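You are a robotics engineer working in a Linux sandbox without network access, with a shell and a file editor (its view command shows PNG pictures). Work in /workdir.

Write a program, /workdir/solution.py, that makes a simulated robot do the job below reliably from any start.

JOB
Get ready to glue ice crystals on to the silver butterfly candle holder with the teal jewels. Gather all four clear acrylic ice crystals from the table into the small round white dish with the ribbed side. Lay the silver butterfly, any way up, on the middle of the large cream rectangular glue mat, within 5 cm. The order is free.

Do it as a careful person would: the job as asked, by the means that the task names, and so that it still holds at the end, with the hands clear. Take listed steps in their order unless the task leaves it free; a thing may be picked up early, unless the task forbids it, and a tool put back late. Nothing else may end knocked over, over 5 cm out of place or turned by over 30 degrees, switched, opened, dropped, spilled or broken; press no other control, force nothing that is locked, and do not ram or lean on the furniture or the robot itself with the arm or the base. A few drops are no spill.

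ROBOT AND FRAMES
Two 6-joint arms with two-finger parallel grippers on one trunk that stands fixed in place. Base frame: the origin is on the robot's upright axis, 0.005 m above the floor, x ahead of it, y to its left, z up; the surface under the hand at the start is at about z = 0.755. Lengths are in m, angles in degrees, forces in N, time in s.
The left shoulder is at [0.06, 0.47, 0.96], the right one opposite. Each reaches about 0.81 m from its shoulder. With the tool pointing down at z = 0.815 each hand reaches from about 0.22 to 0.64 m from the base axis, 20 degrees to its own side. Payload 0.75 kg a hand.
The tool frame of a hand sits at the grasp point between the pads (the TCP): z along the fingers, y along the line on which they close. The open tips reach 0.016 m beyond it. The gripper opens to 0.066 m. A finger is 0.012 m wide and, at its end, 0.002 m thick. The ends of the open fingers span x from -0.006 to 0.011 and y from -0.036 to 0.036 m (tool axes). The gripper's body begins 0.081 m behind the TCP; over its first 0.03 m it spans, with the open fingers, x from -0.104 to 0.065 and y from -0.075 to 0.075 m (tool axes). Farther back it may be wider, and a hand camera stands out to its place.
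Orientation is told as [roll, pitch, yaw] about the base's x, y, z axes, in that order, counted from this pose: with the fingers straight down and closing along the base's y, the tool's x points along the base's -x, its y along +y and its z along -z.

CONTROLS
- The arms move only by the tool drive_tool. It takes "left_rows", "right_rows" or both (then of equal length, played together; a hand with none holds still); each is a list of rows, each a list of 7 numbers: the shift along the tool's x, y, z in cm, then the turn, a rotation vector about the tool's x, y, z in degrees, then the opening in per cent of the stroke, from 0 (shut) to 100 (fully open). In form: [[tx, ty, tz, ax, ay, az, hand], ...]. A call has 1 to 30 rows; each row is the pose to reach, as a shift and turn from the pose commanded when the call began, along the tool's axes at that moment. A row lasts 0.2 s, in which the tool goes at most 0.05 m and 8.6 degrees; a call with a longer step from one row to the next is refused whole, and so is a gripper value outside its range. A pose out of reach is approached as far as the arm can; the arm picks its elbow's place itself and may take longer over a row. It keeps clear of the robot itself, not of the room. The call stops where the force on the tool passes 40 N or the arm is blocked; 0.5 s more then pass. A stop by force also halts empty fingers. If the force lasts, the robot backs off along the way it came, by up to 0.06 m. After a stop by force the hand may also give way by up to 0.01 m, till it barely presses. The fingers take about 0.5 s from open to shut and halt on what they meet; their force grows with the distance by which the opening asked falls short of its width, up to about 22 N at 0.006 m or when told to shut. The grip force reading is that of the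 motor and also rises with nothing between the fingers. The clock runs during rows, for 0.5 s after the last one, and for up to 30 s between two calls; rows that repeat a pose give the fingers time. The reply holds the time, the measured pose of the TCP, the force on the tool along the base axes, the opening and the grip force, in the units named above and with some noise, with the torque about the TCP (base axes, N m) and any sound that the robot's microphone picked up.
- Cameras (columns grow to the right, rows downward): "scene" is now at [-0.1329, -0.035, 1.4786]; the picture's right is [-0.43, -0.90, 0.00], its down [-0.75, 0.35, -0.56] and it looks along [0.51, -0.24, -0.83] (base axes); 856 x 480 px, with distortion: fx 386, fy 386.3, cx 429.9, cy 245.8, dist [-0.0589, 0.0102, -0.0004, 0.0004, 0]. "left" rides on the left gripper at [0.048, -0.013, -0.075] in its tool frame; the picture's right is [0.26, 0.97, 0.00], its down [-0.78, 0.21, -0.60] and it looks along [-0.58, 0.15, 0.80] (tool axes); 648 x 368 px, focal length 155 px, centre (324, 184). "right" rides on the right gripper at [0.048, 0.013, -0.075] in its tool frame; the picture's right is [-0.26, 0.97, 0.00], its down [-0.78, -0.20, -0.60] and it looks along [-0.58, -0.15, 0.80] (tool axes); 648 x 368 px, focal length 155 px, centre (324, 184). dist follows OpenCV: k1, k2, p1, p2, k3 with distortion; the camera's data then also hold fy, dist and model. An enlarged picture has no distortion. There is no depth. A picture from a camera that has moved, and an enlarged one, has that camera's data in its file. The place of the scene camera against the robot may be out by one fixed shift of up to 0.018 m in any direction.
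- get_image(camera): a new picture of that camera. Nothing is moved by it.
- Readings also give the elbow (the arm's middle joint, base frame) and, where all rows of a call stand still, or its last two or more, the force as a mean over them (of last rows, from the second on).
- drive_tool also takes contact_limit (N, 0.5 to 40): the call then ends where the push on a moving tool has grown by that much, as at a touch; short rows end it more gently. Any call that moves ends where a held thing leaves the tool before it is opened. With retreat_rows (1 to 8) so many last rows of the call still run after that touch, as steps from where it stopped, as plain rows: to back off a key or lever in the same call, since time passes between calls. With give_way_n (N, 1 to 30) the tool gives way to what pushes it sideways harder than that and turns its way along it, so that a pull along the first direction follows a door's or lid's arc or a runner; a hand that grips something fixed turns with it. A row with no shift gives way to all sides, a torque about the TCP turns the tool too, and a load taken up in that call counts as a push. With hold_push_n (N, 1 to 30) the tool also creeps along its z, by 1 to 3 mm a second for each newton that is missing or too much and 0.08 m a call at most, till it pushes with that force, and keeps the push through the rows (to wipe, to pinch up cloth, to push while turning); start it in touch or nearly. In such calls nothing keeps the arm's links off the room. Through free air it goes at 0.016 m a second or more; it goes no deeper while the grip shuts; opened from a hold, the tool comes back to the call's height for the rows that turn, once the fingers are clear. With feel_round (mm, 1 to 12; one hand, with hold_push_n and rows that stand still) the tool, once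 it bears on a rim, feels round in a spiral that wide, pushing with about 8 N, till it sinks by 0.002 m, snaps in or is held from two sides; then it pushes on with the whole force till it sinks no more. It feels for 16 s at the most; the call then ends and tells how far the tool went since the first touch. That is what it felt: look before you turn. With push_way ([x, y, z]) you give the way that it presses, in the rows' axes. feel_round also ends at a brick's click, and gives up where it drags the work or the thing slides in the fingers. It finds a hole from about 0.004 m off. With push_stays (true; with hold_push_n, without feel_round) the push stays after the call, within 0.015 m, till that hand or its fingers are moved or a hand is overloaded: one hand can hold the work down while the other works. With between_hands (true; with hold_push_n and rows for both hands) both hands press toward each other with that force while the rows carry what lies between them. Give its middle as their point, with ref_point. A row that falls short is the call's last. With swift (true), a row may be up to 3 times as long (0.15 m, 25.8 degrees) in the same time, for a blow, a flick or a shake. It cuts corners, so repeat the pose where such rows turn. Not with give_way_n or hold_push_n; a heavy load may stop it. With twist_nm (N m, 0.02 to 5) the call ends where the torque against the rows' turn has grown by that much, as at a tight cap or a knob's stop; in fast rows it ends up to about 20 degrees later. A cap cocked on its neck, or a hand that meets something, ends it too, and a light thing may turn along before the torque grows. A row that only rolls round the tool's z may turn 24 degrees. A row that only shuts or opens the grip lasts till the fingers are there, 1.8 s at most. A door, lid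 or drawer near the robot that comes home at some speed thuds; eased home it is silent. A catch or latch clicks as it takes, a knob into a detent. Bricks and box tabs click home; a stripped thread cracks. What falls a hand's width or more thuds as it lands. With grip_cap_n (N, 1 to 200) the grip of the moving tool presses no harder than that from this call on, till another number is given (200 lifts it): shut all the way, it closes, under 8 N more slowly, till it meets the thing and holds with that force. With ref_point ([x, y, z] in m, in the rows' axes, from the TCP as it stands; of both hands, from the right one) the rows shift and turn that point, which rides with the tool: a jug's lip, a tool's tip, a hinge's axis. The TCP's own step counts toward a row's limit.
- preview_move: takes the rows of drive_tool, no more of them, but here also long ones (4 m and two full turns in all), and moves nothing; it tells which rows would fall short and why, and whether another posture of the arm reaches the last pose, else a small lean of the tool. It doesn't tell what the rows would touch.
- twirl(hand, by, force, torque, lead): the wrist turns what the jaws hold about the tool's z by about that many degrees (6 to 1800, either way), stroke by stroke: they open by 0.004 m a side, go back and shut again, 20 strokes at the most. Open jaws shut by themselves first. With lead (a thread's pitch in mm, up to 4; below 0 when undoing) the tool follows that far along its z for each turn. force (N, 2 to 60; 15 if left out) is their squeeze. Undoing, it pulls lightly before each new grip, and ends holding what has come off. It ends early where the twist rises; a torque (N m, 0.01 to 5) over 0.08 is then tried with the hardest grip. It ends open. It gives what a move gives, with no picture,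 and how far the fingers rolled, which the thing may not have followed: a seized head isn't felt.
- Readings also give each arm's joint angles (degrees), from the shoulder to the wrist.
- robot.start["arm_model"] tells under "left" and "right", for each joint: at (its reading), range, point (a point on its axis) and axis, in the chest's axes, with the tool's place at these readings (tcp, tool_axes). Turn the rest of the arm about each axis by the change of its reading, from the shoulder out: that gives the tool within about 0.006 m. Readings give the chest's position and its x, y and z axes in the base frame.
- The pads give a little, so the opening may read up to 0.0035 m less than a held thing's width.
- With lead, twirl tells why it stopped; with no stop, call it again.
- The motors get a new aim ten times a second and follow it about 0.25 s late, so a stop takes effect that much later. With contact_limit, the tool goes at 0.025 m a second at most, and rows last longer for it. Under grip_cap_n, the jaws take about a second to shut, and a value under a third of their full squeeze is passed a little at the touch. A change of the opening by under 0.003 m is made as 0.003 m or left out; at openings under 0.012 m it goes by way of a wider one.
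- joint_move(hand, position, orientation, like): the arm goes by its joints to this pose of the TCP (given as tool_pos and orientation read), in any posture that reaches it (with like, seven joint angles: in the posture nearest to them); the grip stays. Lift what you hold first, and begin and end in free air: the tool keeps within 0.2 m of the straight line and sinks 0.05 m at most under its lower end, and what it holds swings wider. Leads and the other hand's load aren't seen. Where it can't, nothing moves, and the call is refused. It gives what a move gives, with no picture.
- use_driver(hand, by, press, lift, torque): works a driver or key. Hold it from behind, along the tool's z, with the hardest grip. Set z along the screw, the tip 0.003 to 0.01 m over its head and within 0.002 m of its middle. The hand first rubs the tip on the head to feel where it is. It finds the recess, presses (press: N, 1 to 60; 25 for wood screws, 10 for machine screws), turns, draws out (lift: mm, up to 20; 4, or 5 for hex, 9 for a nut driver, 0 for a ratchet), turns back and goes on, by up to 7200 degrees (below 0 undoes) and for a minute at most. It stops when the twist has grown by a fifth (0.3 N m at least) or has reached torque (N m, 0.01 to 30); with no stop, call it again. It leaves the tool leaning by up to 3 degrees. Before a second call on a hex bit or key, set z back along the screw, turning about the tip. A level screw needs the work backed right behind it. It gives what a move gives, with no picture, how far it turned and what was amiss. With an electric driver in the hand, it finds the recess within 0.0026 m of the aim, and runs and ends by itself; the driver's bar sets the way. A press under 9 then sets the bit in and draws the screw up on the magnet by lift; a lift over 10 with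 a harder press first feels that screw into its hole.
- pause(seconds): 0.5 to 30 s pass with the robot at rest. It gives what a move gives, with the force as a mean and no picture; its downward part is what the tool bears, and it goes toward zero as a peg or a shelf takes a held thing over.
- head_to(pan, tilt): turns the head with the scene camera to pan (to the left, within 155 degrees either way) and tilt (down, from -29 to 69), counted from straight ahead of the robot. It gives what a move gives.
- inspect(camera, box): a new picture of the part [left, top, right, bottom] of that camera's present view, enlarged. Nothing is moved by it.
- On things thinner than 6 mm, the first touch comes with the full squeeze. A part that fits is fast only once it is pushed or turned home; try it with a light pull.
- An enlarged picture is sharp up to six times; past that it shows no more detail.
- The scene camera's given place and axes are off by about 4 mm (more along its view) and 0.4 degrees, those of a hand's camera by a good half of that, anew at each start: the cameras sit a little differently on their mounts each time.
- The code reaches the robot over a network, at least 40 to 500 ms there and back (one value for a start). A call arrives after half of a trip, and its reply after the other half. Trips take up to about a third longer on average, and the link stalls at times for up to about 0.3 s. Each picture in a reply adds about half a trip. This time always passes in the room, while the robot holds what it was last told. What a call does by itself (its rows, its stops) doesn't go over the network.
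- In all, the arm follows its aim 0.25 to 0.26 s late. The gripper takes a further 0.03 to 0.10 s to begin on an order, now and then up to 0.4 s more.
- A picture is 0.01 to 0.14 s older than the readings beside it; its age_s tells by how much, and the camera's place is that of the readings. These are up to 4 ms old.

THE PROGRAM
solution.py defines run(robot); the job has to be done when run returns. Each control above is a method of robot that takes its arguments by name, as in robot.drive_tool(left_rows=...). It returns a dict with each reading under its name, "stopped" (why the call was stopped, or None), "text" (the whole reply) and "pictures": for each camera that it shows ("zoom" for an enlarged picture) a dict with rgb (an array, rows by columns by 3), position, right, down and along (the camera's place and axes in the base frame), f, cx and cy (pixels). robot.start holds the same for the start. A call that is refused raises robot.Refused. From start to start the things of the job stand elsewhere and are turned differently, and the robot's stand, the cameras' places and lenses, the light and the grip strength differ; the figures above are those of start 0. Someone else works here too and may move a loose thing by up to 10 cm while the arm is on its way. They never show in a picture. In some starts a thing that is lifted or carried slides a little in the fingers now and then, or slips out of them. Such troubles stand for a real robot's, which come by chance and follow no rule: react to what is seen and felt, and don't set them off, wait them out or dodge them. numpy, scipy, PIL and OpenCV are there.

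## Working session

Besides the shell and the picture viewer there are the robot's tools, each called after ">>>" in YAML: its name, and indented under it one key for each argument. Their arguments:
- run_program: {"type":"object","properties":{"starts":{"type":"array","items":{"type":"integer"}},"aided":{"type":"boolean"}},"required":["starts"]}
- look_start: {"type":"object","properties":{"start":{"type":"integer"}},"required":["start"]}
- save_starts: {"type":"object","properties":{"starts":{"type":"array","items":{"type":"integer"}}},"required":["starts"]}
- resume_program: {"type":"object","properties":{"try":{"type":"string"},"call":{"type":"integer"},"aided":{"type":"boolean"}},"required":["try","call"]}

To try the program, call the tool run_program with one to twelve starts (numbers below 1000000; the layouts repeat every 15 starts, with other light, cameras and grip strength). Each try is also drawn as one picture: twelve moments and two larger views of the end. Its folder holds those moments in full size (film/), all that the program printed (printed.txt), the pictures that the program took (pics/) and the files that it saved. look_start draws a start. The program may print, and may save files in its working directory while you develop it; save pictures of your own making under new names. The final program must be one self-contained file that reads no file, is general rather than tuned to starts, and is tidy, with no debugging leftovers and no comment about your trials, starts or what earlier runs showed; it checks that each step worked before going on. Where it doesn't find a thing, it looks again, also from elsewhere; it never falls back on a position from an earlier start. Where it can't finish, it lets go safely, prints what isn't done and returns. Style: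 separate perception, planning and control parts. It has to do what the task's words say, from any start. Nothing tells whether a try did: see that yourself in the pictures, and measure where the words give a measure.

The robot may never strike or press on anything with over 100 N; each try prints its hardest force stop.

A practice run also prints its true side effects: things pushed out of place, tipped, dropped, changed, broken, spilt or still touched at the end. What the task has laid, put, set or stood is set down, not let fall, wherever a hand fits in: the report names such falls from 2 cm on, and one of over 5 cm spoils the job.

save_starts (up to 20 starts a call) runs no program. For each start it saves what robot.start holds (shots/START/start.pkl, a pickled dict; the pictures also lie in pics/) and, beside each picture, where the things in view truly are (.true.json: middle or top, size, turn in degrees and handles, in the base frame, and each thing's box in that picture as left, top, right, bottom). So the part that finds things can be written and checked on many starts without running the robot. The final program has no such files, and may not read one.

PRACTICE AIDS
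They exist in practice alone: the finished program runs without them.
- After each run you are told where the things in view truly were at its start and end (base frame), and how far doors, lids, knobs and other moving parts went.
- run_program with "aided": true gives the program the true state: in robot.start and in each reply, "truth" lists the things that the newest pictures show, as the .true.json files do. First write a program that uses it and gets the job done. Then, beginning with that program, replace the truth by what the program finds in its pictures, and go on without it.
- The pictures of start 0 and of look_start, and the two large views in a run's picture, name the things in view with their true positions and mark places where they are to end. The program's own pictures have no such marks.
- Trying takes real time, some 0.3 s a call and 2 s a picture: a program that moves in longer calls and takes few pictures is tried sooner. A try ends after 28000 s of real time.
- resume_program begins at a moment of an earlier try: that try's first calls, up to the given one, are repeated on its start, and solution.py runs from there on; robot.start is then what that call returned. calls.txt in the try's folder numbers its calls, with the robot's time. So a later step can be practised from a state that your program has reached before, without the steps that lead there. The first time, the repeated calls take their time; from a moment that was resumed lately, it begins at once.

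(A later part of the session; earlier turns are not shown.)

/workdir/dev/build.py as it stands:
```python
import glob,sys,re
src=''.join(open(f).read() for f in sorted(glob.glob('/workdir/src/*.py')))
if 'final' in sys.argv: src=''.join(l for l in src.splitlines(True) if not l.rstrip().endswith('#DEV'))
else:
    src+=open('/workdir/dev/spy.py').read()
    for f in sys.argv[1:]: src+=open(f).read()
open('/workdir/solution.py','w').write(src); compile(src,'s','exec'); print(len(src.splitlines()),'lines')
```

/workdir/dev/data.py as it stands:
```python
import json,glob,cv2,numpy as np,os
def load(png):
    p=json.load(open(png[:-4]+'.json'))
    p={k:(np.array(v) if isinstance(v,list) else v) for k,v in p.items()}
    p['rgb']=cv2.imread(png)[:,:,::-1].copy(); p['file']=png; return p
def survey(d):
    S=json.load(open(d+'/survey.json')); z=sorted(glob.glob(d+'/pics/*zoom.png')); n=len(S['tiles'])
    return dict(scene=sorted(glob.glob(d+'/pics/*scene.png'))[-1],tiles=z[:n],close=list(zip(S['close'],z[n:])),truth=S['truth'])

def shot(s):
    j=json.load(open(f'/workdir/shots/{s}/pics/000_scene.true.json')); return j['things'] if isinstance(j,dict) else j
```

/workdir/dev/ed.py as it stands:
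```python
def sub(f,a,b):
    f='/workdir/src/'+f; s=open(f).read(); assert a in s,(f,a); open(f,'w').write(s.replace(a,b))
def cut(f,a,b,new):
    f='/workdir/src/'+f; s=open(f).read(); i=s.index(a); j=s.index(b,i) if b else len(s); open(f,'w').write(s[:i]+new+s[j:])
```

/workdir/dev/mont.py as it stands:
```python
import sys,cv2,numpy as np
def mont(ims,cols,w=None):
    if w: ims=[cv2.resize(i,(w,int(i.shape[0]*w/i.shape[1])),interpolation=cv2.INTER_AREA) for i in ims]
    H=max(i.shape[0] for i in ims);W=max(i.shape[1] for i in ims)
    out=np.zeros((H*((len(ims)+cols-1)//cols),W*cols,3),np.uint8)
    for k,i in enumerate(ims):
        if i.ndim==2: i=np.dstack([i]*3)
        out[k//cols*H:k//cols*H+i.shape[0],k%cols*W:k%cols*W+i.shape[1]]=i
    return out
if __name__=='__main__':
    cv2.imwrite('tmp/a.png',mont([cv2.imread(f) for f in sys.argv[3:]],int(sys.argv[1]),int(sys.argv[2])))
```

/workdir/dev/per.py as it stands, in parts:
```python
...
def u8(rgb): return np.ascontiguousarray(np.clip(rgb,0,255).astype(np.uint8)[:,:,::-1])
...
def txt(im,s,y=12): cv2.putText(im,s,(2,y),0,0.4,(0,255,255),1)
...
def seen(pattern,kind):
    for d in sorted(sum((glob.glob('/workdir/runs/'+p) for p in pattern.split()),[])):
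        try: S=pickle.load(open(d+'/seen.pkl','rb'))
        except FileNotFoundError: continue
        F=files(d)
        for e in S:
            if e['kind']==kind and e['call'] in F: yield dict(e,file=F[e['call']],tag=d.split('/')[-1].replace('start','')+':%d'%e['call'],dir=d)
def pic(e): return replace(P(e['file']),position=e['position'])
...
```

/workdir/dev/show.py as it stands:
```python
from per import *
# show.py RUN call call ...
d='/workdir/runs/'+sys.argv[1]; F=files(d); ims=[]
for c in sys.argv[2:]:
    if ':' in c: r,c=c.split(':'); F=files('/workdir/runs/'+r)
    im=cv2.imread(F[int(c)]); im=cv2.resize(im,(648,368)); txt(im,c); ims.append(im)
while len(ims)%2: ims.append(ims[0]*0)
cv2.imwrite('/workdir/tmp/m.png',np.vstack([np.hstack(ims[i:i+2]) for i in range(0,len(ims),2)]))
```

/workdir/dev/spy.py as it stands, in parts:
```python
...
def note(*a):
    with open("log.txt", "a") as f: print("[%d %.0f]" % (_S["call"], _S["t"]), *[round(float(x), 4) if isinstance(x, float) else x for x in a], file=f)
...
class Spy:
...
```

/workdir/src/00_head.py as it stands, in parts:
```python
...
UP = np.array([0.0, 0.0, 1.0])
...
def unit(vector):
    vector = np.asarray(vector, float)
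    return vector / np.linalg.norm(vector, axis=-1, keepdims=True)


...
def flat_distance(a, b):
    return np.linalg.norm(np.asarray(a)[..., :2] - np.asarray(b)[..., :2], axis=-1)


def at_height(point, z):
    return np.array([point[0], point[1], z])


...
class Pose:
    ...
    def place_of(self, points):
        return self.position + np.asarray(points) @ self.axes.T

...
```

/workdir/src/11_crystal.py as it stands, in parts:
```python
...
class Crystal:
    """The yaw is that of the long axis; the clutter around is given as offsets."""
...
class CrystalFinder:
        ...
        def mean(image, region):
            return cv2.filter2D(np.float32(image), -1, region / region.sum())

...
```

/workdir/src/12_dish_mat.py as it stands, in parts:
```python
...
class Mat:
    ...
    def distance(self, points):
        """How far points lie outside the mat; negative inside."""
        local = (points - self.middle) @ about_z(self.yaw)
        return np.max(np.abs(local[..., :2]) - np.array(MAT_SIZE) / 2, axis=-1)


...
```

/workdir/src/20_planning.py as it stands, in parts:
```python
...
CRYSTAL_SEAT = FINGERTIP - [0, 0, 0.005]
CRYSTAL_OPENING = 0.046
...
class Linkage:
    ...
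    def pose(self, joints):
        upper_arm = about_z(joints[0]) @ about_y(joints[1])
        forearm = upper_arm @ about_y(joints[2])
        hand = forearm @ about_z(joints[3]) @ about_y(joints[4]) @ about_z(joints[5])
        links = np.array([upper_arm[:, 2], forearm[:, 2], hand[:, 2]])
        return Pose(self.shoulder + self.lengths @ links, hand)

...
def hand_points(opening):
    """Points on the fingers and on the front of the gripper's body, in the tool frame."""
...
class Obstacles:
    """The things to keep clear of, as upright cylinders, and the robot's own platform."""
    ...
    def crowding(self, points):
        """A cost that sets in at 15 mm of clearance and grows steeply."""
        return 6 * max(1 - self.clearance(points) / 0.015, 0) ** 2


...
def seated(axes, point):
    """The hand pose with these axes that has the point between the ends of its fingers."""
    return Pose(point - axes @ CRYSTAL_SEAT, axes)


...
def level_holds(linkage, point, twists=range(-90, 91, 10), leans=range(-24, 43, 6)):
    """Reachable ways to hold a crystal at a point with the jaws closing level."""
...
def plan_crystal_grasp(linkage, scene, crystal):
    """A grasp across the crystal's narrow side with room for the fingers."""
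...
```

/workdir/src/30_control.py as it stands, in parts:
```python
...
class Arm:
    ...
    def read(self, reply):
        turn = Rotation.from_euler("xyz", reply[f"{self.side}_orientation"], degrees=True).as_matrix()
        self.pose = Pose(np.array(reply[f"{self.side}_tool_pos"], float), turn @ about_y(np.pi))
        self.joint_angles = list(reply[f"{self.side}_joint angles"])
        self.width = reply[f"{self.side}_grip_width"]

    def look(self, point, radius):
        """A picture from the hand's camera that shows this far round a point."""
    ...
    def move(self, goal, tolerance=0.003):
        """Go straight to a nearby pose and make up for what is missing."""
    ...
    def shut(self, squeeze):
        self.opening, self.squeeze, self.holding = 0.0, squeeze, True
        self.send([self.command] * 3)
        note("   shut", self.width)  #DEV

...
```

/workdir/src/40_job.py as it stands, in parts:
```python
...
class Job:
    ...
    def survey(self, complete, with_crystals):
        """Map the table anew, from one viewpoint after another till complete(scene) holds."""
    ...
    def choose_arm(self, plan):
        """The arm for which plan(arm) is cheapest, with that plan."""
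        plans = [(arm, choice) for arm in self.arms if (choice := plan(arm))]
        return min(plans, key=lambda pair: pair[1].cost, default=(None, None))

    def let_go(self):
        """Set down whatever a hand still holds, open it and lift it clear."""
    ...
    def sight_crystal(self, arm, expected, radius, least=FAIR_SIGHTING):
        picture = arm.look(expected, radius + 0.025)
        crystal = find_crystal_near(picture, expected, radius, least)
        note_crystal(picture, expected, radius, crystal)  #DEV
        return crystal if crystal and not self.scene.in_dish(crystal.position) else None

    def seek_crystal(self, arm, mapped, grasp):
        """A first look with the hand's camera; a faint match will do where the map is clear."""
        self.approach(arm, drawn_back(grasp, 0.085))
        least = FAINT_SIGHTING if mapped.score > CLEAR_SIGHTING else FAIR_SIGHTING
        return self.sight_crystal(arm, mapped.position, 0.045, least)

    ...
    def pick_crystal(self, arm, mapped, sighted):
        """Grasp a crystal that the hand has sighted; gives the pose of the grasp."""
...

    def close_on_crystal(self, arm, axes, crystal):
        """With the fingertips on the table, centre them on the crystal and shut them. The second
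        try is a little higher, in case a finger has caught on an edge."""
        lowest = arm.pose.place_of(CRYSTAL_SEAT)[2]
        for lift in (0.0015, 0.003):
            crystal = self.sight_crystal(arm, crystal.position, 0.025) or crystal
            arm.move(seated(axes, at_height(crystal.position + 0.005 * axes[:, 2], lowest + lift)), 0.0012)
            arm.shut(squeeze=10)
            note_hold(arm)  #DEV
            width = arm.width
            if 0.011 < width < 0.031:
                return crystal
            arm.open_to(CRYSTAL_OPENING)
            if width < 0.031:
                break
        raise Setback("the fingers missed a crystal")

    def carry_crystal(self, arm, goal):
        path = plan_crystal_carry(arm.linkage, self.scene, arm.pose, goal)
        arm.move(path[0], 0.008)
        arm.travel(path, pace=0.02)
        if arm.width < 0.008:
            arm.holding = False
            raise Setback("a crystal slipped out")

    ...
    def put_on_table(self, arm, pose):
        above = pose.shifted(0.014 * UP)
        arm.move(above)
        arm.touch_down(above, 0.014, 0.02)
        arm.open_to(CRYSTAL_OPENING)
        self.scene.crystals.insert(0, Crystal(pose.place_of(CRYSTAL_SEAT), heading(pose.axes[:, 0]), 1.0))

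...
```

```bash
cd /workdir && grep -n -E "CRYSTAL|SETBACK|shut" runs/028_start11/log.txt | cut -c1-140
```

```text
8:[19 17] CRYSTAL right [ 0.6778 -0.492   0.762 ] 1.2115465 2.6566
20:[37 76]    shut 0.0182
29:[51 92] CRYSTAL right [ 0.5445 -0.3929  0.7689] 1.1933144 0.2353
41:[71 118]    shut 0.0197
50:[90 141] CRYSTAL right [ 0.7453 -0.4984  0.768 ] 1.0923215 3.4621
62:[109 164]    shut 0.0
64:[111 166] SETBACK the fingers missed a crystal
68:[127 176] CRYSTAL right [ 0.4599 -0.5394  0.768 ] 1.014898 0.0839
80:[148 234]    shut 0.0172
89:[165 254] CRYSTAL right [ 0.7559 -0.4913  0.7671] 0.9654497 5.2993
102:[184 278] SETBACK the right arm stopped: stopped in row 3 (right hand): the held thing left the tool; the commanded pose is now the meas
106:[201 287] CRYSTAL None [ 0.7694 -0.4959  0.7671] 0.82026184 None
109:[214 287] CRYSTAL right [ 0.7675 -0.497   0.7671] 0.7679565 9.4656
113:[218 359] SETBACK no crystal to grasp where one was sighted
121:[295 527] CRYSTAL right [ 0.2921 -0.7707  0.7671] 0.5098262 0.0674
125:[299 563] CRYSTAL right [ 0.6277 -0.5425  0.7671] 0.0 5.1079
138:[313 582]    shut 0.001
153:[376 649] CRYSTAL None [ 0.7693 -0.4961  0.7671] 0.74636096 None
166:[436 804] CRYSTAL None [ 0.7733 -0.4936  0.7671] 0.68186224 None
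184:[510 992] CRYSTAL right [ 0.2978 -0.7047  0.7671] 0.564199 0.0623
188:[514 1029] CRYSTAL right [ 0.4987 -0.8286  0.7671] 0.49507838 11.2252
200:[535 1057]    shut 0.0
202:[537 1059] SETBACK the fingers missed a crystal
210:[615 1227] CRYSTAL right [ 0.36   -0.7481  0.7671] 0.48196116 5.2156
214:[619 1264] CRYSTAL right [ 0.6276 -0.5423  0.7671] 0.0 5.1933
```

```bash
cd /workdir && sed -n '50,64p;89,113p;188,202p' runs/028_start11/log.txt | cut -c1-330
```

```text
[90 141] CRYSTAL right [ 0.7453 -0.4984  0.768 ] 1.0923215 3.4621
[93 146]    move right [ 0.7137 -0.4971  0.8637] q [-2. 57. 54. -0. 34.  0.] errs [[2.1, -0.2, 0.9]] rot [-0.  -0.2  0.1]
[94 146]   mount False
[94 146]   crystal [ 0.7453 -0.4984  0.768 ] [ 1.3 -2.3  0. ] 0.79  out 0.497 leak 0.0072 busy 0.43 ring 0.032 tint 0.016 foreign 0
[95 148]    move right [ 0.7233 -0.5037  0.8387] q [ -5.  61.  49.  13.  35. -21.] errs [[1.7, 1.4, 1.6]] rot [-0.1  0.   0.1]
[96 148]   mount False
[96 148]   crystal [ 0.7466 -0.5007  0.768 ] [-4.   0.7  0. ] 0.86  out 0.583 leak 0.000121 busy 0.53 ring 0.068 tint 0.0145 foreign 3.33e-17
[97 150]    move right [ 0.7386 -0.5005  0.7967] q [ -5.  69.  43.  13.  33. -21.] errs [[1.7, 0.7, 0.1]] rot [-0.1 -0.2  0.1]
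[102 155]    touch 0.0041 [4.  3.3 4.7 2.1 0.2] [ 0.7402 -0.5015  0.7823]
[103 155]   mount False
[103 155]   crystal [ 0.7426 -0.4999  0.7685] [-4.5  4.1  0. ] 0.72  out 0.542 leak 0.213 busy 0.655 ring 0.19 tint 0.0243 foreign -8.88e-17
[108 160]    move right [ 0.737  -0.496   0.7838] q [ -4.  70.  44.  13.  32. -21.] errs [[-0.7, 0.2, 1.0], [1.0, 0.0, 1.1], [1.1, 0.0, 1.1], [1.6, -0.4, 1.1], [-0.0, 0.0, -1.4]] rot [ 0.2 -0.4  0.2]
[109 164]    shut 0.0
[111 166]    open 0.046 0.0464
[111 166] SETBACK the fingers missed a crystal
[165 254] CRYSTAL right [ 0.7559 -0.4913  0.7671] 0.9654497 5.2993
[168 260]    move right [ 0.7209 -0.4773  0.8623] q [  4.  58.  54. -32.  34.  48.] errs [[-0.8, 0.4, 0.4]] rot [-0.   0.  -0.2]
[169 260]   mount False
[169 260]   crystal [ 0.7559 -0.4913  0.7671] [ 4.9 -3.1  0. ] 0.74  out 0.475 leak 0.00915 busy 0.442 ring 0.0702 tint 0.0173 foreign 1.13e-16
[170 262]    move right [ 0.7333 -0.4885  0.8373] q [  1.  61.  53. -20.  26.  28.] errs [[0.3, 0.4, -0.7]] rot [-0.2  0.2 -0.3]
[171 262]   mount False
[171 262]   crystal [ 0.7608 -0.4944  0.7671] [-0.9  1.3  0. ] 0.79  out 0.547 leak 0.0642 busy 0.544 ring 0.101 tint 0.0163 foreign 5.97e-17
[172 264]    move right [ 0.7549 -0.492   0.7953] q [  1.  71.  43. -19.  27.  26.] errs [[0.1, -0.1, 0.3]] rot [ 0.2  0.  -0.1]
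[177 269]    touch 0.0042 [2.3 7.3 1.5 0.4 0.3] [ 0.7572 -0.4925  0.7832]
[178 269]   mount [ 3.0474 -0.7509 -2.0459]
[178 269]   crystal [ 0.7599 -0.4931  0.7691] [-11.    4.3   0. ] 0.81  out 0.685 leak 0.136 busy 0.521 ring 0.211 tint 0.0213 foreign 1.65e-16
[183 274]    move right [ 0.7472 -0.4884  0.7847] q [  1.  70.  46. -22.  24.  30.] errs [[-2.0, -1.0, 0.7], [0.9, -1.1, 0.8], [-0.8, 0.9, -2.0], [-0.0, 1.1, 1.0], [1.9, -0.1, 0.9]] rot [-0.2 -0.2  0.2]
[184 278] STOPPED drive_tool stopped in row 3 (right hand): the held thing left the tool; the commanded pose is now the measured one [0.8, -1.1, 1.0] [-4.4, -0.8, 0.4]
[184 278] SETBACK the right arm stopped: stopped in row 3 (right hand): the held thing left the tool; the commanded pose is now the measured one
[185 279]    open 0.015 0.015
[201 287] SCENE [1662 1606] dish (array([ 0.5728, -0.5096,  0.8068]), 1.08, '') mat (array([ 0.4222, -0.7937,  0.7601]), 0.48, '') bf (array([ 0.7476, -0.7217,  0.7791]), 0.96, '')
[201 287]   c [ 0.7694 -0.4959  0.7671] 0.82  out 0.659 leak 0.238 busy 0.694 ring 0.16 tint 0.0142 foreign 8.1e-18
[201 287] CRYSTAL None [ 0.7694 -0.4959  0.7671] 0.82026184 None
[214 287] SCENE [1662 1606] dish (array([ 0.5727, -0.5096,  0.8068]), 1.08, '') mat (array([ 0.4222, -0.7937,  0.7601]), 0.48, '') bf (array([ 0.7475, -0.7218,  0.7791]), 0.95, '')
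[214 287]   c [ 0.7675 -0.497   0.7671] 0.77  out 0.672 leak 0.511 busy 0.726 ring 0.15 tint 0.0138 foreign 5.4e-18
[214 287] CRYSTAL right [ 0.7675 -0.497   0.7671] 0.7679565 9.4656
[217 359]    move right [ 0.7298 -0.4956  0.8623] q [-2. 58. 54. -0. 26.  0.] errs [[0.9, -1.0, 1.5]] rot [-0.2 -0.3 -0.1]
[218 359]   mount False
[218 359]   crystal [ 0.7675 -0.497   0.7671] [ 3.5 -1.3  0. ] 0.86  out 0.631 leak 0.00383 busy 0.5 ring 0.125 tint 0.0167 foreign 0
[218 359] SETBACK no crystal to grasp where one was sighted
[514 1029] CRYSTAL right [ 0.4987 -0.8286  0.7671] 0.49507838 11.2252
[517 1034]    move right [ 0.4964 -0.8274  0.8633] q [-40.  56.  48.   1.  70. -11.] errs [[-1.1, -0.2, -1.3]] rot [-0.1 -0.1 -0.1]
[518 1034]   mount False
[518 1034]   crystal [ 0.4987 -0.8286  0.7671] [-25.6  33.9   0. ] 0.67  out 0.471 leak 0.105 busy 0.768 ring 0.24 tint 0.0264 foreign -7.11e-17
[519 1039]    move right [ 0.4645 -0.8001  0.8385] q [-46.  50.  65.  20.  62. -87.] errs [[0.9, 0.0, 0.6]] rot [ 0.3 -0.3 -0.4]
[520 1039]   mount False
[520 1039]   crystal [ 0.473  -0.7948  0.7671] [17.6 13.   0. ] 0.46  out 0.37 leak 5.1e-05 busy 0.82 ring 0.322 tint 0.0271 foreign 0.0221
[522 1042]    move right [ 0.4902 -0.782   0.7965] q [-42.  55.  65.  21.  57. -85.] errs [[1.1, 1.4, -1.3], [0.2, -0.0, 0.9]] rot [-0.  -0.2 -0. ]
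[528 1048]    touch 0.0032 [5.1 3.  3.1 3.1 0.8 0.4] [ 0.4903 -0.7828  0.7801]
[529 1048]   mount False
[529 1048]   crystal [ 0.4906 -0.7817  0.7673] None None None None
[534 1053]    move right [ 0.4915 -0.7812  0.7816] q [-42.  57.  65.  21.  55. -86.] errs [[0.5, -1.0, 0.7], [-2.1, 0.6, -2.2], [2.0, 0.4, 0.8], [-1.8, 0.7, 0.2], [0.7, -2.0, 0.5]] rot [ 0.3 -0.   0.3]
[535 1057]    shut 0.0
[537 1059]    open 0.046 0.0463
[537 1059] SETBACK the fingers missed a crystal
```

```bash
cd /workdir/dev && python3 show.py 028_start11 96 103 110 171 178 218
```

```text
(no output)
```

View /workdir/tmp/m.png

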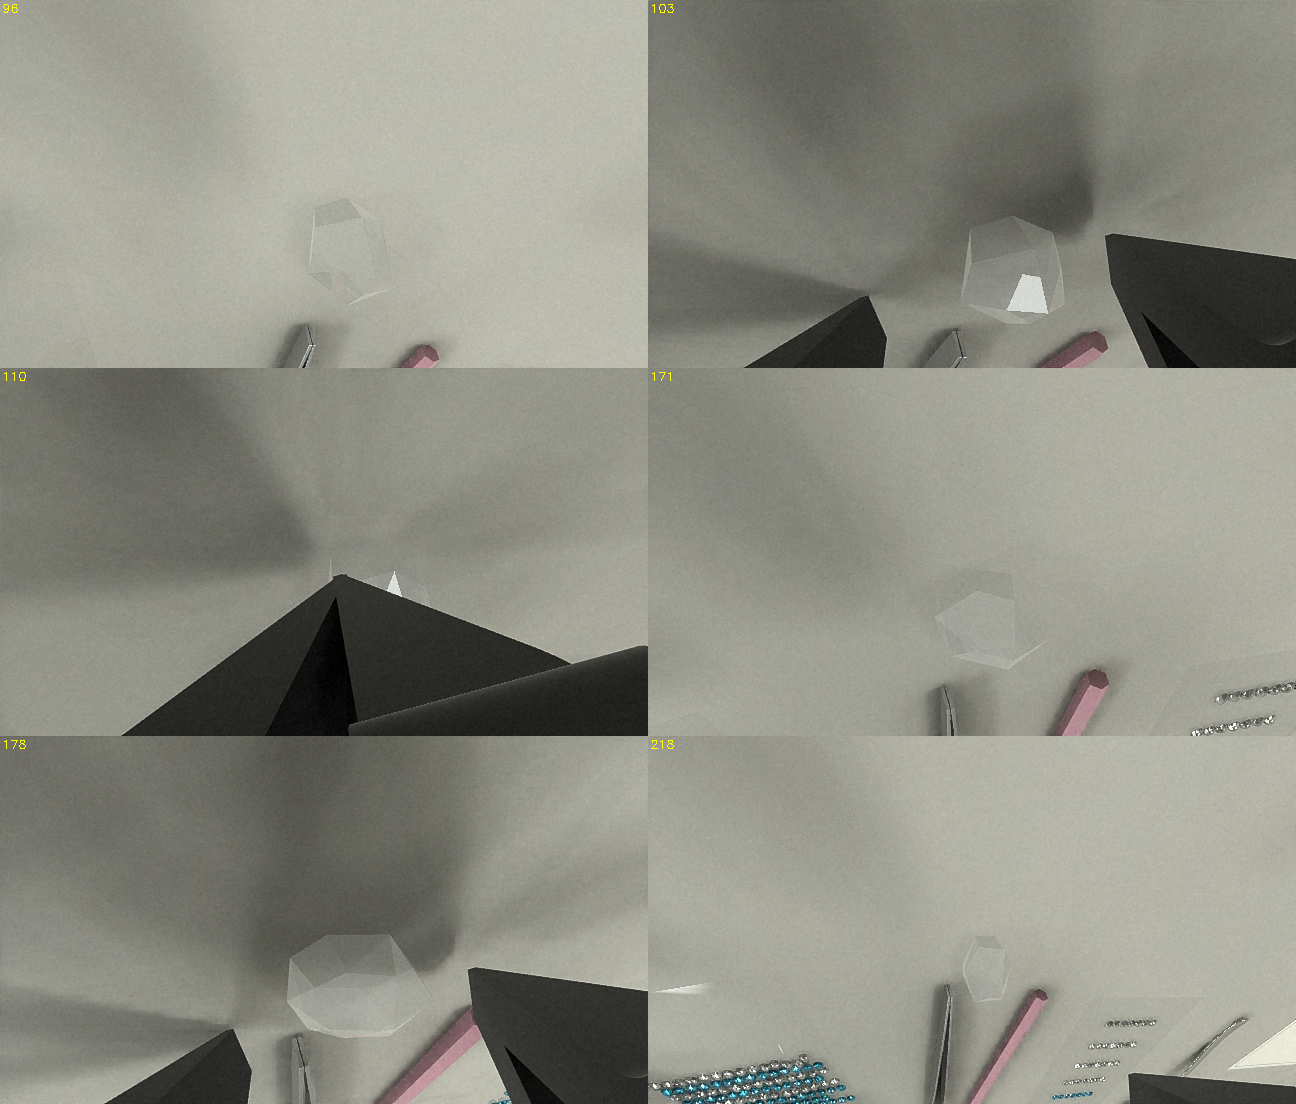

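```bash
cd /workdir && python3 - <<'E'
import re,glob,json,numpy as np
np.set_printoptions(suppress=True,linewidth=200,precision=1)
D=[]
for d in glob.glob('shots/*'):
    T={}
    for f in glob.glob(d+'/pics/*.true.json'):
        j=json.load(open(f)); j=j if isinstance(j,list) else j.get('things',j)
        for t in j:
            if 'crystal' in t['name'] and 'centre' in t: T[tuple(t['centre'])]=1
    if T: D.append((round(max(min(np.hypot(c[0]-.06,c[1]-y) for y in(.47,-.47)) for c in T),3),d.split('/')[1]))
print(len(D),[(float(a),b) for a,b in sorted(D)[::-1][:16]])
R=[]
for f in sorted(glob.glob('runs/0[12][2-8]_*/log.txt')):
    L=open(f).read().splitlines()
    for i,l in enumerate(L):
        if ' touch ' in l and 'no touch' not in l:
            nx=[x for x in L[i+1:i+4] if ']   crystal' in x]
            m=re.search(r'q \[(.*?)\]',L[i-1])
            if nx and m and 'None' not in nx[0]:
                q=np.radians(np.array(m.group(1).split(),float))
                from scipy.spatial.transform import Rotation as Ro
                M=Ro.from_euler('ZYZ',[q[0],q[1]+q[2],q[3]]).as_matrix()@Ro.from_euler('YZ',q[4:]).as_matrix()
                ahead=np.cross(M[:,1],[0,0,1]); ahead/=np.linalg.norm(ahead)
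                s=np.array(re.findall(r'\[(.*?)\]',nx[0])[2].split(),float)
                sh=[x for x in L[i+1:i+7] if ' shut ' in x]
                R.append((np.degrees(np.arcsin(M[:,2]@ahead)),s@ahead,s@M[:,1],float(sh[0].split()[-1])*1000 if sh else 0))
R=np.array(R)
for lo,hi in((-30,-9),(-9,-3),(-3,3),(3,9),(9,15),(15,27),(27,50)):
    m=(R[:,0]>lo)&(R[:,0]<=hi)
    if m.any(): print(lo,hi,m.sum(),'ahead',R[m,1].mean().round(1),R[m,1].std().round(1),'side',R[m,2].mean().round(1),R[m,2].std().round(1),'miss',(R[m,3]<11).sum())
print(R[R[:,0]>15])
E
```

```text
96 [(0.686, '71'), (0.686, '11'), (0.631, '53'), (0.631, '38'), (0.631, '23'), (0.609, '87'), (0.609, '72'), (0.609, '57'), (0.609, '42'), (0.609, '27'), (0.606, '45'), (0.605, '60'), (0.605, '30'), (0.604, '90'), (0.603, '75'), (0.603, '15')]
-30 -9 9 ahead -0.7 1.5 side -0.5 1.6 miss 3
-9 -3 28 ahead -1.0 1.8 side 1.0 1.6 miss 2
-3 3 176 ahead -0.7 2.3 side 1.0 2.3 miss 33
3 9 20 ahead -0.9 1.9 side 0.4 1.6 miss 4
9 15 12 ahead -3.9 2.1 side 1.9 1.0 miss 3
15 27 14 ahead -2.7 5.6 side 2.5 2.3 miss 1
27 50 10 ahead -8.6 7.7 side 3.3 2.0 miss 4
[[ 41.9 -22.9   5.1   0. ]
 [ 42.6 -21.6   4.7   0. ]
 [ 24.1 -12.3  -0.5   0. ]
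 [ 18.6   2.5   5.6  18.2]
 [ 36.1   0.6   3.3  14.7]
 [ 23.5  -9.8   0.3  18.4]
 [ 36.3  -6.2   4.7  18.2]
 [ 36.1  -2.9   0.8  19.5]
 [ 17.7  -0.8   2.8  19.2]
 [ 17.7  -0.6   1.8  19.5]
 [ 17.3  -3.9   3.9  18.9]
 [ 36.3  -9.5   5.4  18.5]
 [ 23.9   5.1   5.2  18. ]
 [ 23.8  -4.9   5.7  17.4]
 [ 18.3   0.    2.4  19.8]
 [ 18.1   1.1  -1.3  18.6]
 [ 18.3  -6.9   2.4  19. ]
 [ 35.3  -7.2   3.9  18.2]
 [ 23.8  -3.4   4.3  17.6]
 [ 23.9   6.5   3.1  18.2]
 [ 29.8  -0.4  -1.2  19.7]
 [ 23.5 -10.7  -0.4  18.2]
 [ 36.3  -3.9   4.6   0. ]
 [ 41.  -11.6   2.1   0. ]]
```

```bash
cd /workdir/dev && python3 - <<'E'
from ed import *
cut('40_job.py','    def close_on_crystal(','            arm.shut(squeeze=10)','''    def centre_on_crystal(self, arm, axes, crystal, height):
        """Look and move till the fingers stand round the crystal. The hand flexes against the
        table, so each move is checked by another look."""
        for moves in range(4):
            crystal = self.sight_crystal(arm, crystal.position, 0.025) or crystal
            goal = seated(axes, at_height(crystal.position + 0.005 * axes[:, 2], height))
            note("  centre", (1000 * (goal.position - arm.pose.position) @ np.c_[np.cross(axes[:, 1], UP), axes[:, 1], UP]).round(1))  #DEV
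            if moves and flat_distance(goal.position, arm.pose.position) < 0.003:
                break
            arm.move(goal, 0.0012)
        return crystal

    def close_on_crystal(self, arm, axes, crystal):
        """With the fingertips on the table, centre them on the crystal and shut them. The second
        try is a little higher, in case a finger has caught on an edge."""
        lowest = arm.pose.place_of(CRYSTAL_SEAT)[2]
        for lift in (0.0015, 0.003):
            crystal = self.centre_on_crystal(arm, axes, crystal, lowest + lift)
''')
E
cat > far.py <<'E'

def run(robot):
    robot = Spy(robot); job = Job(robot); rng = np.random.default_rng(1)
    job.survey(lambda s: s.dish and s.crystals, True); s = job.scene
    c = s.crystals[0]
    c = min(s.crystals[:4], key=lambda c: min(flat_distance(c.position, l.shoulder) for l in job.linkages))
    arm, _ = job.choose_arm(lambda a: plan_crystal_grasp(a.linkage, s, c))
    s.crystals = [x for x in s.crystals if x is not c]
    out = []
    for k in range(12):
        grasp = plan_crystal_grasp(arm.linkage, s, c)
        if not grasp: out.append("unreachable %.3f" % flat_distance(c.position, arm.linkage.shoulder)); break
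        note("CRYSTAL", c.position, grasp.cost)
        sighted = job.seek_crystal(arm, c, grasp.pose)
        if not sighted: out.append("lost"); break
        tag = "%.3f" % flat_distance(sighted.position, arm.linkage.shoulder)
        try:
            job.corrections = [job.head.correction] * 30 if k else []
            o = job.pick_crystal(arm, c, sighted)
            tag += "/%d/%d" % (np.degrees(np.arccos(-o.axes[2, 2])), arm.width * 1000)
            d = flat_distance(s.spots, arm.linkage.shoulder); want = rng.uniform(FAR[0], FAR[1])
            ok = (s.room > 0.045) & (flat_distance(s.spots, s.dish.rim) > 0.13) & (np.abs(d - want) < 0.008)
            if s.mat: ok &= s.mat.distance(s.spots) > 0.04
            for x in s.crystals: ok &= flat_distance(s.spots, x.position) > 0.06
            spots = sorted(s.spots[ok], key=lambda p: flat_distance(p, o.position))
            obstacles, hand = Obstacles(s.dish, s.butterfly, s.crystals), hand_points(CRYSTAL_OPENING)
            for spot in spots:
                holds = sorted((h for h in level_holds(arm.linkage, spot + 0.007 * UP) if not obstacles.crowding(h.pose.place_of(hand))), key=lambda h: h.cost)[:12]
                if holds: break
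            h = holds[rng.integers(len(holds))]
            job.carry_crystal(arm, h.pose); job.put_on_table(arm, h.pose); c = s.crystals.pop(0)
            out.append(tag)
        except Setback as e:
            note("SETBACK", e); out.append(tag + " MISS " + str(e)[:30]); job.let_go(); c = sighted
    print(out)
FAR = (0.64, 0.695)
E
cd ..; python3 dev/build.py dev/far.py
```

```text
1823 lines
```

>>> run_program:
  starts: [11,71,0,1]
  aided: true

```text
start 11: the program ran to its end; ended at 458 s after 367 calls; force stops 0; side effects: none; picture: runs/029_start11/film.png
truly, at the start (base frame, m): acrylic ice crystal middle [0.745, -0.498, 0.768], turned -178.0 degrees; bead dish top [0.574, -0.506, 0.769], turned 68.0 degrees; acrylic ice crystal middle [0.667, -0.469, 0.768], turned 145.0 degrees; acrylic ice crystal middle [0.547, -0.397, 0.768], turned -117.0 degrees; acrylic ice crystal middle [0.46, -0.538, 0.768], turned 131.0 degrees; jewelled butterfly candle holder middle [0.744, -0.716, 0.779], turned 114.0 degrees; silicone glue mat middle [0.426, -0.788, 0.762], turned 172.0 degrees
truly, at the end (base frame, m): acrylic ice crystal middle [0.667, -0.469, 0.768], turned 145.0 degrees; acrylic ice crystal middle [0.547, -0.397, 0.768], turned -117.0 degrees; acrylic ice crystal middle [0.711, -0.376, 0.768], turned -172.0 degrees; jewelled butterfly candle holder middle [0.744, -0.716, 0.779], turned 114.0 degrees; silicone glue mat middle [0.426, -0.788, 0.762], turned 172.0 degrees; bead dish middle [0.574, -0.506, 0.784], turned 68.0 degrees; tweezers leg middle [0.815, -0.54, 0.765], turned to -0.0 degrees (shut 0.0, open 4.0); spare rhinestone sheet middle [0.901, -0.467, 0.761], turned -126.0 degrees; three-stone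 rhinestone strip middle [0.719, -0.631, 0.762], turned 176.0 degrees; large rhinestone sheet middle [0.795, -0.633, 0.761], turned -112.0 degrees; teaspoon middle [0.963, -0.408, 0.768], turned -42.0 degrees; gift card middle [0.999, -0.295, 0.761], turned -127.0 degrees; gem tray middle [0.944, -0.626, 0.766], turned -130.0 degrees; rubber stamp middle [1.069, -0.406, 0.793], turned -120.0 degrees; sponge middle [1.105, -0.175, 0.777]
truly, parts that move: tweezers leg turns from 0 (shut) to 4 (open) degrees: -0 at the start, -0 to -0 on the way, -0 at the end
['0.409/0/18', '0.682/36/16', '0.660/36/16', '0.697/41/16', '0.662/30/17', '0.685/35/17', '0.686/35/17', '0.643/29/17', '0.689/35/17', '0.661/30/16', '0.665/29/17', '0.665/30/16']

start 71: the program ran to its end; ended at 477 s after 376 calls; force stops 0; side effects: none; picture: runs/029_start71/film.png
truly, at the start (base frame, m): acrylic ice crystal middle [0.745, -0.498, 0.771], turned -178.0 degrees; acrylic ice crystal middle [0.667, -0.469, 0.771], turned 145.0 degrees; acrylic ice crystal middle [0.547, -0.397, 0.771], turned -117.0 degrees; acrylic ice crystal middle [0.46, -0.538, 0.771], turned 131.0 degrees; jewelled butterfly candle holder middle [0.744, -0.716, 0.783], turned 114.0 degrees; silicone glue mat middle [0.426, -0.788, 0.765], turned 172.0 degrees; bead dish middle [0.574, -0.506, 0.787], turned 68.0 degrees
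truly, at the end (base frame, m): acrylic ice crystal middle [0.745, -0.498, 0.771], turned -178.0 degrees; acrylic ice crystal middle [0.667, -0.469, 0.771], turned 145.0 degrees; acrylic ice crystal middle [0.547, -0.397, 0.771], turned -117.0 degrees; acrylic ice crystal middle [0.712, -0.374, 0.771], turned -155.0 degrees; jewelled butterfly candle holder middle [0.744, -0.716, 0.783], turned 114.0 degrees; silicone glue mat middle [0.426, -0.788, 0.765], turned 172.0 degrees; bead dish middle [0.574, -0.506, 0.787], turned 68.0 degrees; spare rhinestone sheet middle [0.901, -0.467, 0.764], turned -126.0 degrees; three-stone rhinestone strip middle [0.77, -0.596, 0.766], turned 81.0 degrees; three-stone rhinestone strip middle [0.776, -0.596, 0.766], turned 65.0 degrees; three-stone rhinestone strip middle [0.781, -0.597, 0.766], turned 68.0 degrees; three-stone rhinestone strip middle [0.792, -0.6, 0.766], turned 73.0 degrees; three-stone rhinestone strip middle [0.764, -0.609, 0.766], turned 72.0 degrees; three-stone rhinestone strip middle [0.784, -0.604, 0.766], turned 67.0 degrees; three-stone rhinestone strip middle [0.769, -0.61, 0.766], turned 69.0 degrees; three-stone rhinestone strip middle [0.775, -0.612, 0.766], turned 65.0 degrees
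truly, parts that move: tweezers leg turns from 0 (shut) to 4 (open) degrees: -0 at the start, -0 to -0 on the way, -0 at the end
['0.406/0/18', '0.687/35/17', '0.660/29/19', '0.702/41/16', '0.663/29/16', '0.686/35/18', '0.688/35/17', '0.645/29/16', '0.685/35/16', '0.659/30/16', '0.665/29/19', '0.662/29/17']

start 0: the program ran to its end; ended at 495 s after 365 calls; force stops 0; side effects: none; picture: runs/029_start0/film.png
truly, at the start (base frame, m): acrylic ice crystal middle [0.442, 0.069, 0.763], turned 81.0 degrees; bead dish top [0.443, -0.153, 0.763], turned -157.0 degrees; acrylic ice crystal middle [0.5, 0.061, 0.763], turned -176.0 degrees; acrylic ice crystal middle [0.337, -0.121, 0.763], turned 134.0 degrees; acrylic ice crystal middle [0.258, -0.129, 0.763], turned -57.0 degrees; jewelled butterfly candle holder middle [0.618, -0.186, 0.774], turned 147.0 degrees; silicone glue mat middle [0.33, -0.382, 0.756], turned -83.0 degrees; bead dish middle [0.443, -0.153, 0.778], turned -157.0 degrees; hot glue stick middle [0.575, -0.56, 0.867], turned -97.0 degrees; tweezers leg middle [0.581, 0.0, 0.76], turned to -0.0 degrees (shut 0.0, open 4.0); tweezers middle [0.587, -0.005, 0.76], turned 0.0 degrees; seven-stone rhinestone strip middle [0.564, 0.111, 0.757], turned -93.0 degrees; wax gem picker middle [0.604, 0.029, 0.759], turned -11.0 degrees; seven-stone rhinestone strip middle [0.584, 0.11, 0.757], turned -93.0 degrees; glue gun trigger middle [0.57, -0.6, 0.832], slid to -0.0 (shut 0.0, open 0.008); cordless glue gun middle [0.568, -0.618, 0.819], turned -97.0 degrees
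truly, at the end (base frame, m): acrylic ice crystal middle [0.442, 0.069, 0.763], turned 81.0 degrees; bead dish top [0.443, -0.153, 0.763], turned -157.0 degrees; acrylic ice crystal middle [0.5, 0.061, 0.763], turned -176.0 degrees; acrylic ice crystal middle [0.337, -0.121, 0.763], turned 134.0 degrees; acrylic ice crystal middle [0.335, 0.132, 0.763], turned -113.0 degrees; jewelled butterfly candle holder middle [0.618, -0.186, 0.774], turned 147.0 degrees; silicone glue mat middle [0.33, -0.382, 0.756], turned -83.0 degrees; tweezers leg middle [0.581, 0.0, 0.76], turned to -0.0 degrees (shut 0.0, open 4.0); tweezers middle [0.587, -0.005, 0.76], turned 0.0 degrees; spare rhinestone sheet middle [0.614, 0.109, 0.756], turned -93.0 degrees; wax gem picker middle [0.604, 0.029, 0.759], turned -11.0 degrees; bead dish middle [0.443, -0.153, 0.778], turned -157.0 degrees; gift card middle [0.602, 0.306, 0.756], turned -94.0 degrees; teaspoon middle [0.633, 0.192, 0.762], turned -9.0 degrees; large rhinestone sheet middle [0.616, -0.088, 0.756], turned -79.0 degrees; four-stone rhinestone strip middle [0.675, -0.064, 0.757], turned 98.0 degrees
truly, parts that move: tweezers leg turns from 0 (shut) to 4 (open) degrees: -0 at the start, -0 to -0 on the way, -0 at the end; glue gun trigger slides from 0 (shut) to 8 (open) mm: -0 at the start, -0 to -0 on the way, -0 at the end
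['0.402/0/18', '0.678/36/17', '0.658/30/17', '0.700/41/18', '0.669/29/17', '0.690/35/17', '0.671/30/17', '0.651/29/17', '0.669/35/17', '0.669/30/18', '0.665/29/17', '0.674/35/17']

start 1: the program ran to its end; ended at 637 s after 385 calls; force stops 0; side effects: none; picture: runs/029_start1/film.png
truly, at the start (base frame, m): acrylic ice crystal middle [0.421, 0.298, 0.761], turned 3.0 degrees; bead dish top [0.417, 0.167, 0.762], turned -88.0 degrees; acrylic ice crystal middle [0.331, 0.376, 0.761], turned -34.0 degrees; acrylic ice crystal middle [0.276, 0.225, 0.761], turned -35.0 degrees; acrylic ice crystal middle [0.279, 0.138, 0.761], turned -152.0 degrees; jewelled butterfly candle holder middle [0.612, 0.132, 0.772], turned 152.0 degrees; silicone glue mat middle [0.341, -0.084, 0.754], turned 109.0 degrees; bead dish middle [0.417, 0.167, 0.777], turned -88.0 degrees; hot glue stick middle [0.602, -0.245, 0.865], turned -92.0 degrees; seven-stone rhinestone strip middle [0.531, 0.423, 0.755], turned -88.0 degrees; hot glue stick middle [0.645, -0.122, 0.757], turned -92.0 degrees; seven-stone rhinestone strip middle [0.551, 0.423, 0.755], turned -88.0 degrees; cordless glue gun middle [0.6, -0.303, 0.818], turned -92.0 degrees; tweezers leg middle [0.558, 0.314, 0.758], turned to -0.0 degrees (shut 0.0, open 4.0); spare rhinestone sheet middle [0.581, 0.425, 0.754], turned -88.0 degrees; wax gem picker middle [0.579, 0.345, 0.757], turned -6.0 degrees
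truly, at the end (base frame, m): acrylic ice crystal middle [0.421, 0.298, 0.761], turned 3.0 degrees; bead dish top [0.417, 0.167, 0.762], turned -88.0 degrees; acrylic ice crystal middle [0.535, -0.006, 0.761], turned -82.0 degrees; acrylic ice crystal middle [0.276, 0.225, 0.761], turned -35.0 degrees; acrylic ice crystal middle [0.279, 0.138, 0.761], turned -152.0 degrees; jewelled butterfly candle holder middle [0.612, 0.132, 0.772], turned 152.0 degrees; silicone glue mat middle [0.341, -0.084, 0.754], turned 109.0 degrees; hot glue stick middle [0.645, -0.122, 0.757], turned -92.0 degrees; hot glue stick middle [0.695, -0.124, 0.757], turned -92.0 degrees; bead dish middle [0.417, 0.167, 0.777], turned -88.0 degrees; large rhinestone sheet middle [0.601, 0.229, 0.754], turned -74.0 degrees; hot glue stick middle [0.602, -0.245, 0.865], turned -92.0 degrees; cordless glue gun middle [0.6, -0.303, 0.818], turned -92.0 degrees; glue gun trigger middle [0.6, -0.285, 0.83], slid to -0.0 (shut 0.0, open 0.008); short candle glass middle [0.839, -0.003, 0.786], turned -92.0 degrees; tweezers middle [0.565, 0.309, 0.758], turned 5.0 degrees
truly, parts that move: tweezers leg turns from 0 (shut) to 4 (open) degrees: -0 at the start, -0 to -0 on the way, -0 at the end; kitchen scale tare button slides from 0 (shut) to 2 (open) mm: -0 at the start, -0 to -0 on the way, -0 at the end; glue gun trigger slides from 0 (shut) to 8 (open) mm: -0 at the start, -0 to -0 on the way, -0 at the end
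['0.287/0/19', '0.673/36/19', '0.658/29/19', '0.687/35/19', '0.676/35/19', '0.688/36/19', '0.674/36/19', '0.642/23/19', '0.673/29/18', '0.661/29/19', '0.658/29/19', '0.673/35/19']
```

```bash
cd /workdir && for s in 11 0; do grep -E "  centre|shut" runs/029_start$s/log.txt | sed 's/^\[[0-9 ]*\] *//; s/centre//' | tr '\n' ' ' | sed 's/shut [0-9.]*/\n/g'; echo; done; cd dev; python3 - <<'E'
from per import *
ims=[]
for e in list(seen('029_start11 029_start0 029_start1','hold'))[::2]:
    p=pic(e); im=cv2.resize(u8(p.rgb),(324,184)); txt(im,e['tag']); ims.append(im)
ims=ims[:16]
cv2.imwrite('/workdir/tmp/m.png',np.vstack([np.hstack(ims[i:i+4]) for i in range(0,16,4)]))
E
```

```text
 [-7.3 -0.7  1.5]  [-0.8  0.3  0.1] 
  [-6.1  4.   1.6]  [0.4 1.5 1.1] 
  [-2.1  2.5  1.5]  [-2.8  0.3  0.3] 
  [-6.2  4.4  1.6]  [1.4 0.5 0.6] 
  [-0.9  3.5  1.5]  [ 0.1 -0.4  0.6] 
  [-3.1  3.7  1.5]  [-2.6 -0.6  1.5] 
  [-0.7  2.1  1.5]  [-0.5  1.   0.2] 
  [-1.4  5.4  1.5]  [ 2.  -0.8  0.8] 
  [-5.1  3.7  1.5]  [2.5 2.8 1.1]  [ 0.7 -1.5  0.2] 
  [-3.7  3.6  1.5]  [-0.8 -0.6 -1.5] 
  [0.  5.8 1.5]  [2.6 0.3 1. ] 
  [-0.4  5.7  1.5]  [ 1.  -0.4 -2.2] 
 
 [-6.7  1.2  1.5]  [ 0.5 -1.3 -0.3] 
  [-5.2  0.   1.5]  [2.  1.2 0. ] 
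  [-6.6  1.1  1.5]  [ 1.2 -0.8 -0.3] 
  [-5.9 -1.5  1.5]  [1.3 0.  0.3] 
  [-3.5 -1.8  1.5]  [ 0.1 -0.1  0.9] 
  [-5.6 -1.5  1.5]  [-2.3 -0.1 -0.1] 
  [-0.5 -0.9  1.5]  [ 0.1  1.3 -2.4] 
  [-4.7 -0.2  1.5]  [ 2.4 -0.   1.1] 
  [-4.1 -0.3  1.5]  [ 1.5  0.6 -0.7] 
  [ 0.1 -1.5  1.5]  [-1.4 -0.1  1.2] 
  [-3.4 -1.   1.5]  [ 1.7  0.3 -0.2] 
  [-5.2 -0.1  1.5]  [-0.5  0.1  1.1] 
 
```

View /workdir/tmp/m.png

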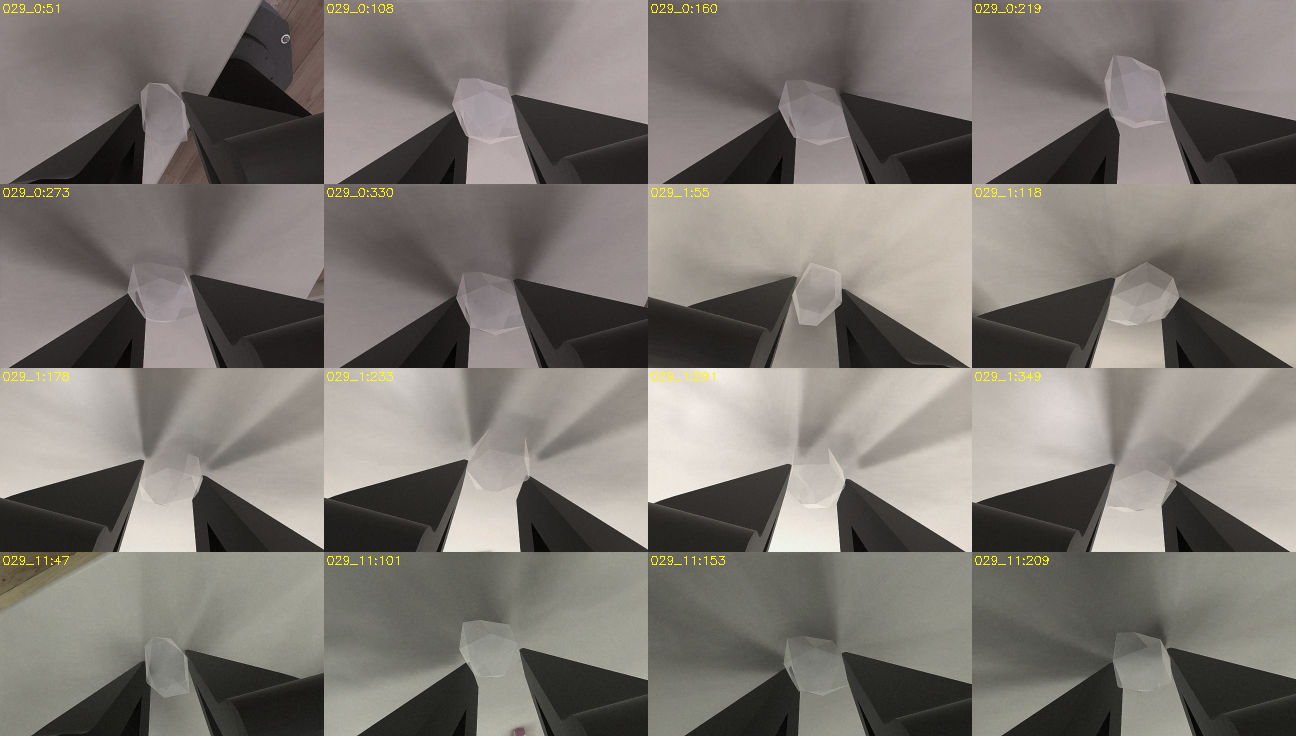

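```bash
cd /workdir/dev && python3 - <<'E'
s=open('far.py').read()
s=s.replace("rng = np.random.default_rng(1)","rng = np.random.default_rng(int(abs(sum(robot.start['left_joint angles']))*10))")
s=s.replace("    c = min(s.crystals[:4], key=lambda c: min(flat_distance(c.position, l.shoulder) for l in job.linkages))\n","    c = max([c for c in s.crystals[:4] if c.score > .8], key=lambda c: min(flat_distance(c.position, l.shoulder) for l in job.linkages))\n")
s=s.replace("range(12)","range(40)")
s=s.replace("        grasp = plan_crystal_grasp(arm.linkage, s, c)\n","""        near = flat_distance(c.position, arm.linkage.shoulder) < 0.58
        _B['yaw'] = rng.uniform(-1, 1) if near else 0
        _B['bias'] = rng.choice([-0.006, -0.003, 0, 0.003, 0.006]) if k else 0.002
        grasp = plan_crystal_grasp(arm.linkage, s, c)
""")
s=s.replace("want = rng.uniform(FAR[0], FAR[1])","want = rng.uniform(FAR[0], FAR[1]) if near or rng.random() < .5 else 0.5")
s=s.replace("key=lambda h: h.cost)[:12]","key=lambda h: h.cost)[:12 if want > 0.6 else 60]")
s=s.replace("            out.append(tag)\n","            note('RESULT', _B['lean'], _B['bias'], _B['res'], _B['wide'], w); out.append('+')\n")
s=s.replace("            tag += ","            w = arm.width; tag += ")
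s=s.replace("""out.append(tag + " MISS " + str(e)[:30]);""","""note('RESULT', _B['lean'], _B['bias'], _B['res'], _B['wide'], 0); out.append('-');""")
s=s.replace("print(out)","print(''.join(out))").replace("0.695","0.68")
s+='''
_B = dict(yaw=0, bias=0, res=0, lean=0, wide=0)
_wa = Crystal.width_along
Crystal.width_along = lambda self, d: _wa(replace(self, yaw=self.yaw + _B['yaw']), d)
def _centre(self, arm, axes, crystal, height):
    ahead = unit(np.cross(axes[:, 1], UP))
    for moves in range(4):
        crystal = self.sight_crystal(arm, crystal.position, 0.025) or crystal
        goal = seated(axes, at_height(crystal.position + 0.005 * axes[:, 2] + _B['bias'] * ahead, height))
        if moves and flat_distance(goal.position, arm.pose.position) < 0.003:
            break
        arm.move(goal, 0.0012)
    _B.update(res=float((arm.pose.position - goal.position) @ ahead), lean=float(np.degrees(np.arcsin(axes[:, 2] @ ahead))), wide=float(_wa(crystal, axes[:, 1])))
    return crystal
Job.centre_on_crystal = _centre
def _keep(*a, **k): pass
def note_hold(arm): pass
'''
open('far2.py','w').write(s)
E
cd ..; python3 dev/build.py dev/far2.py
```

```text
1843 lines
```

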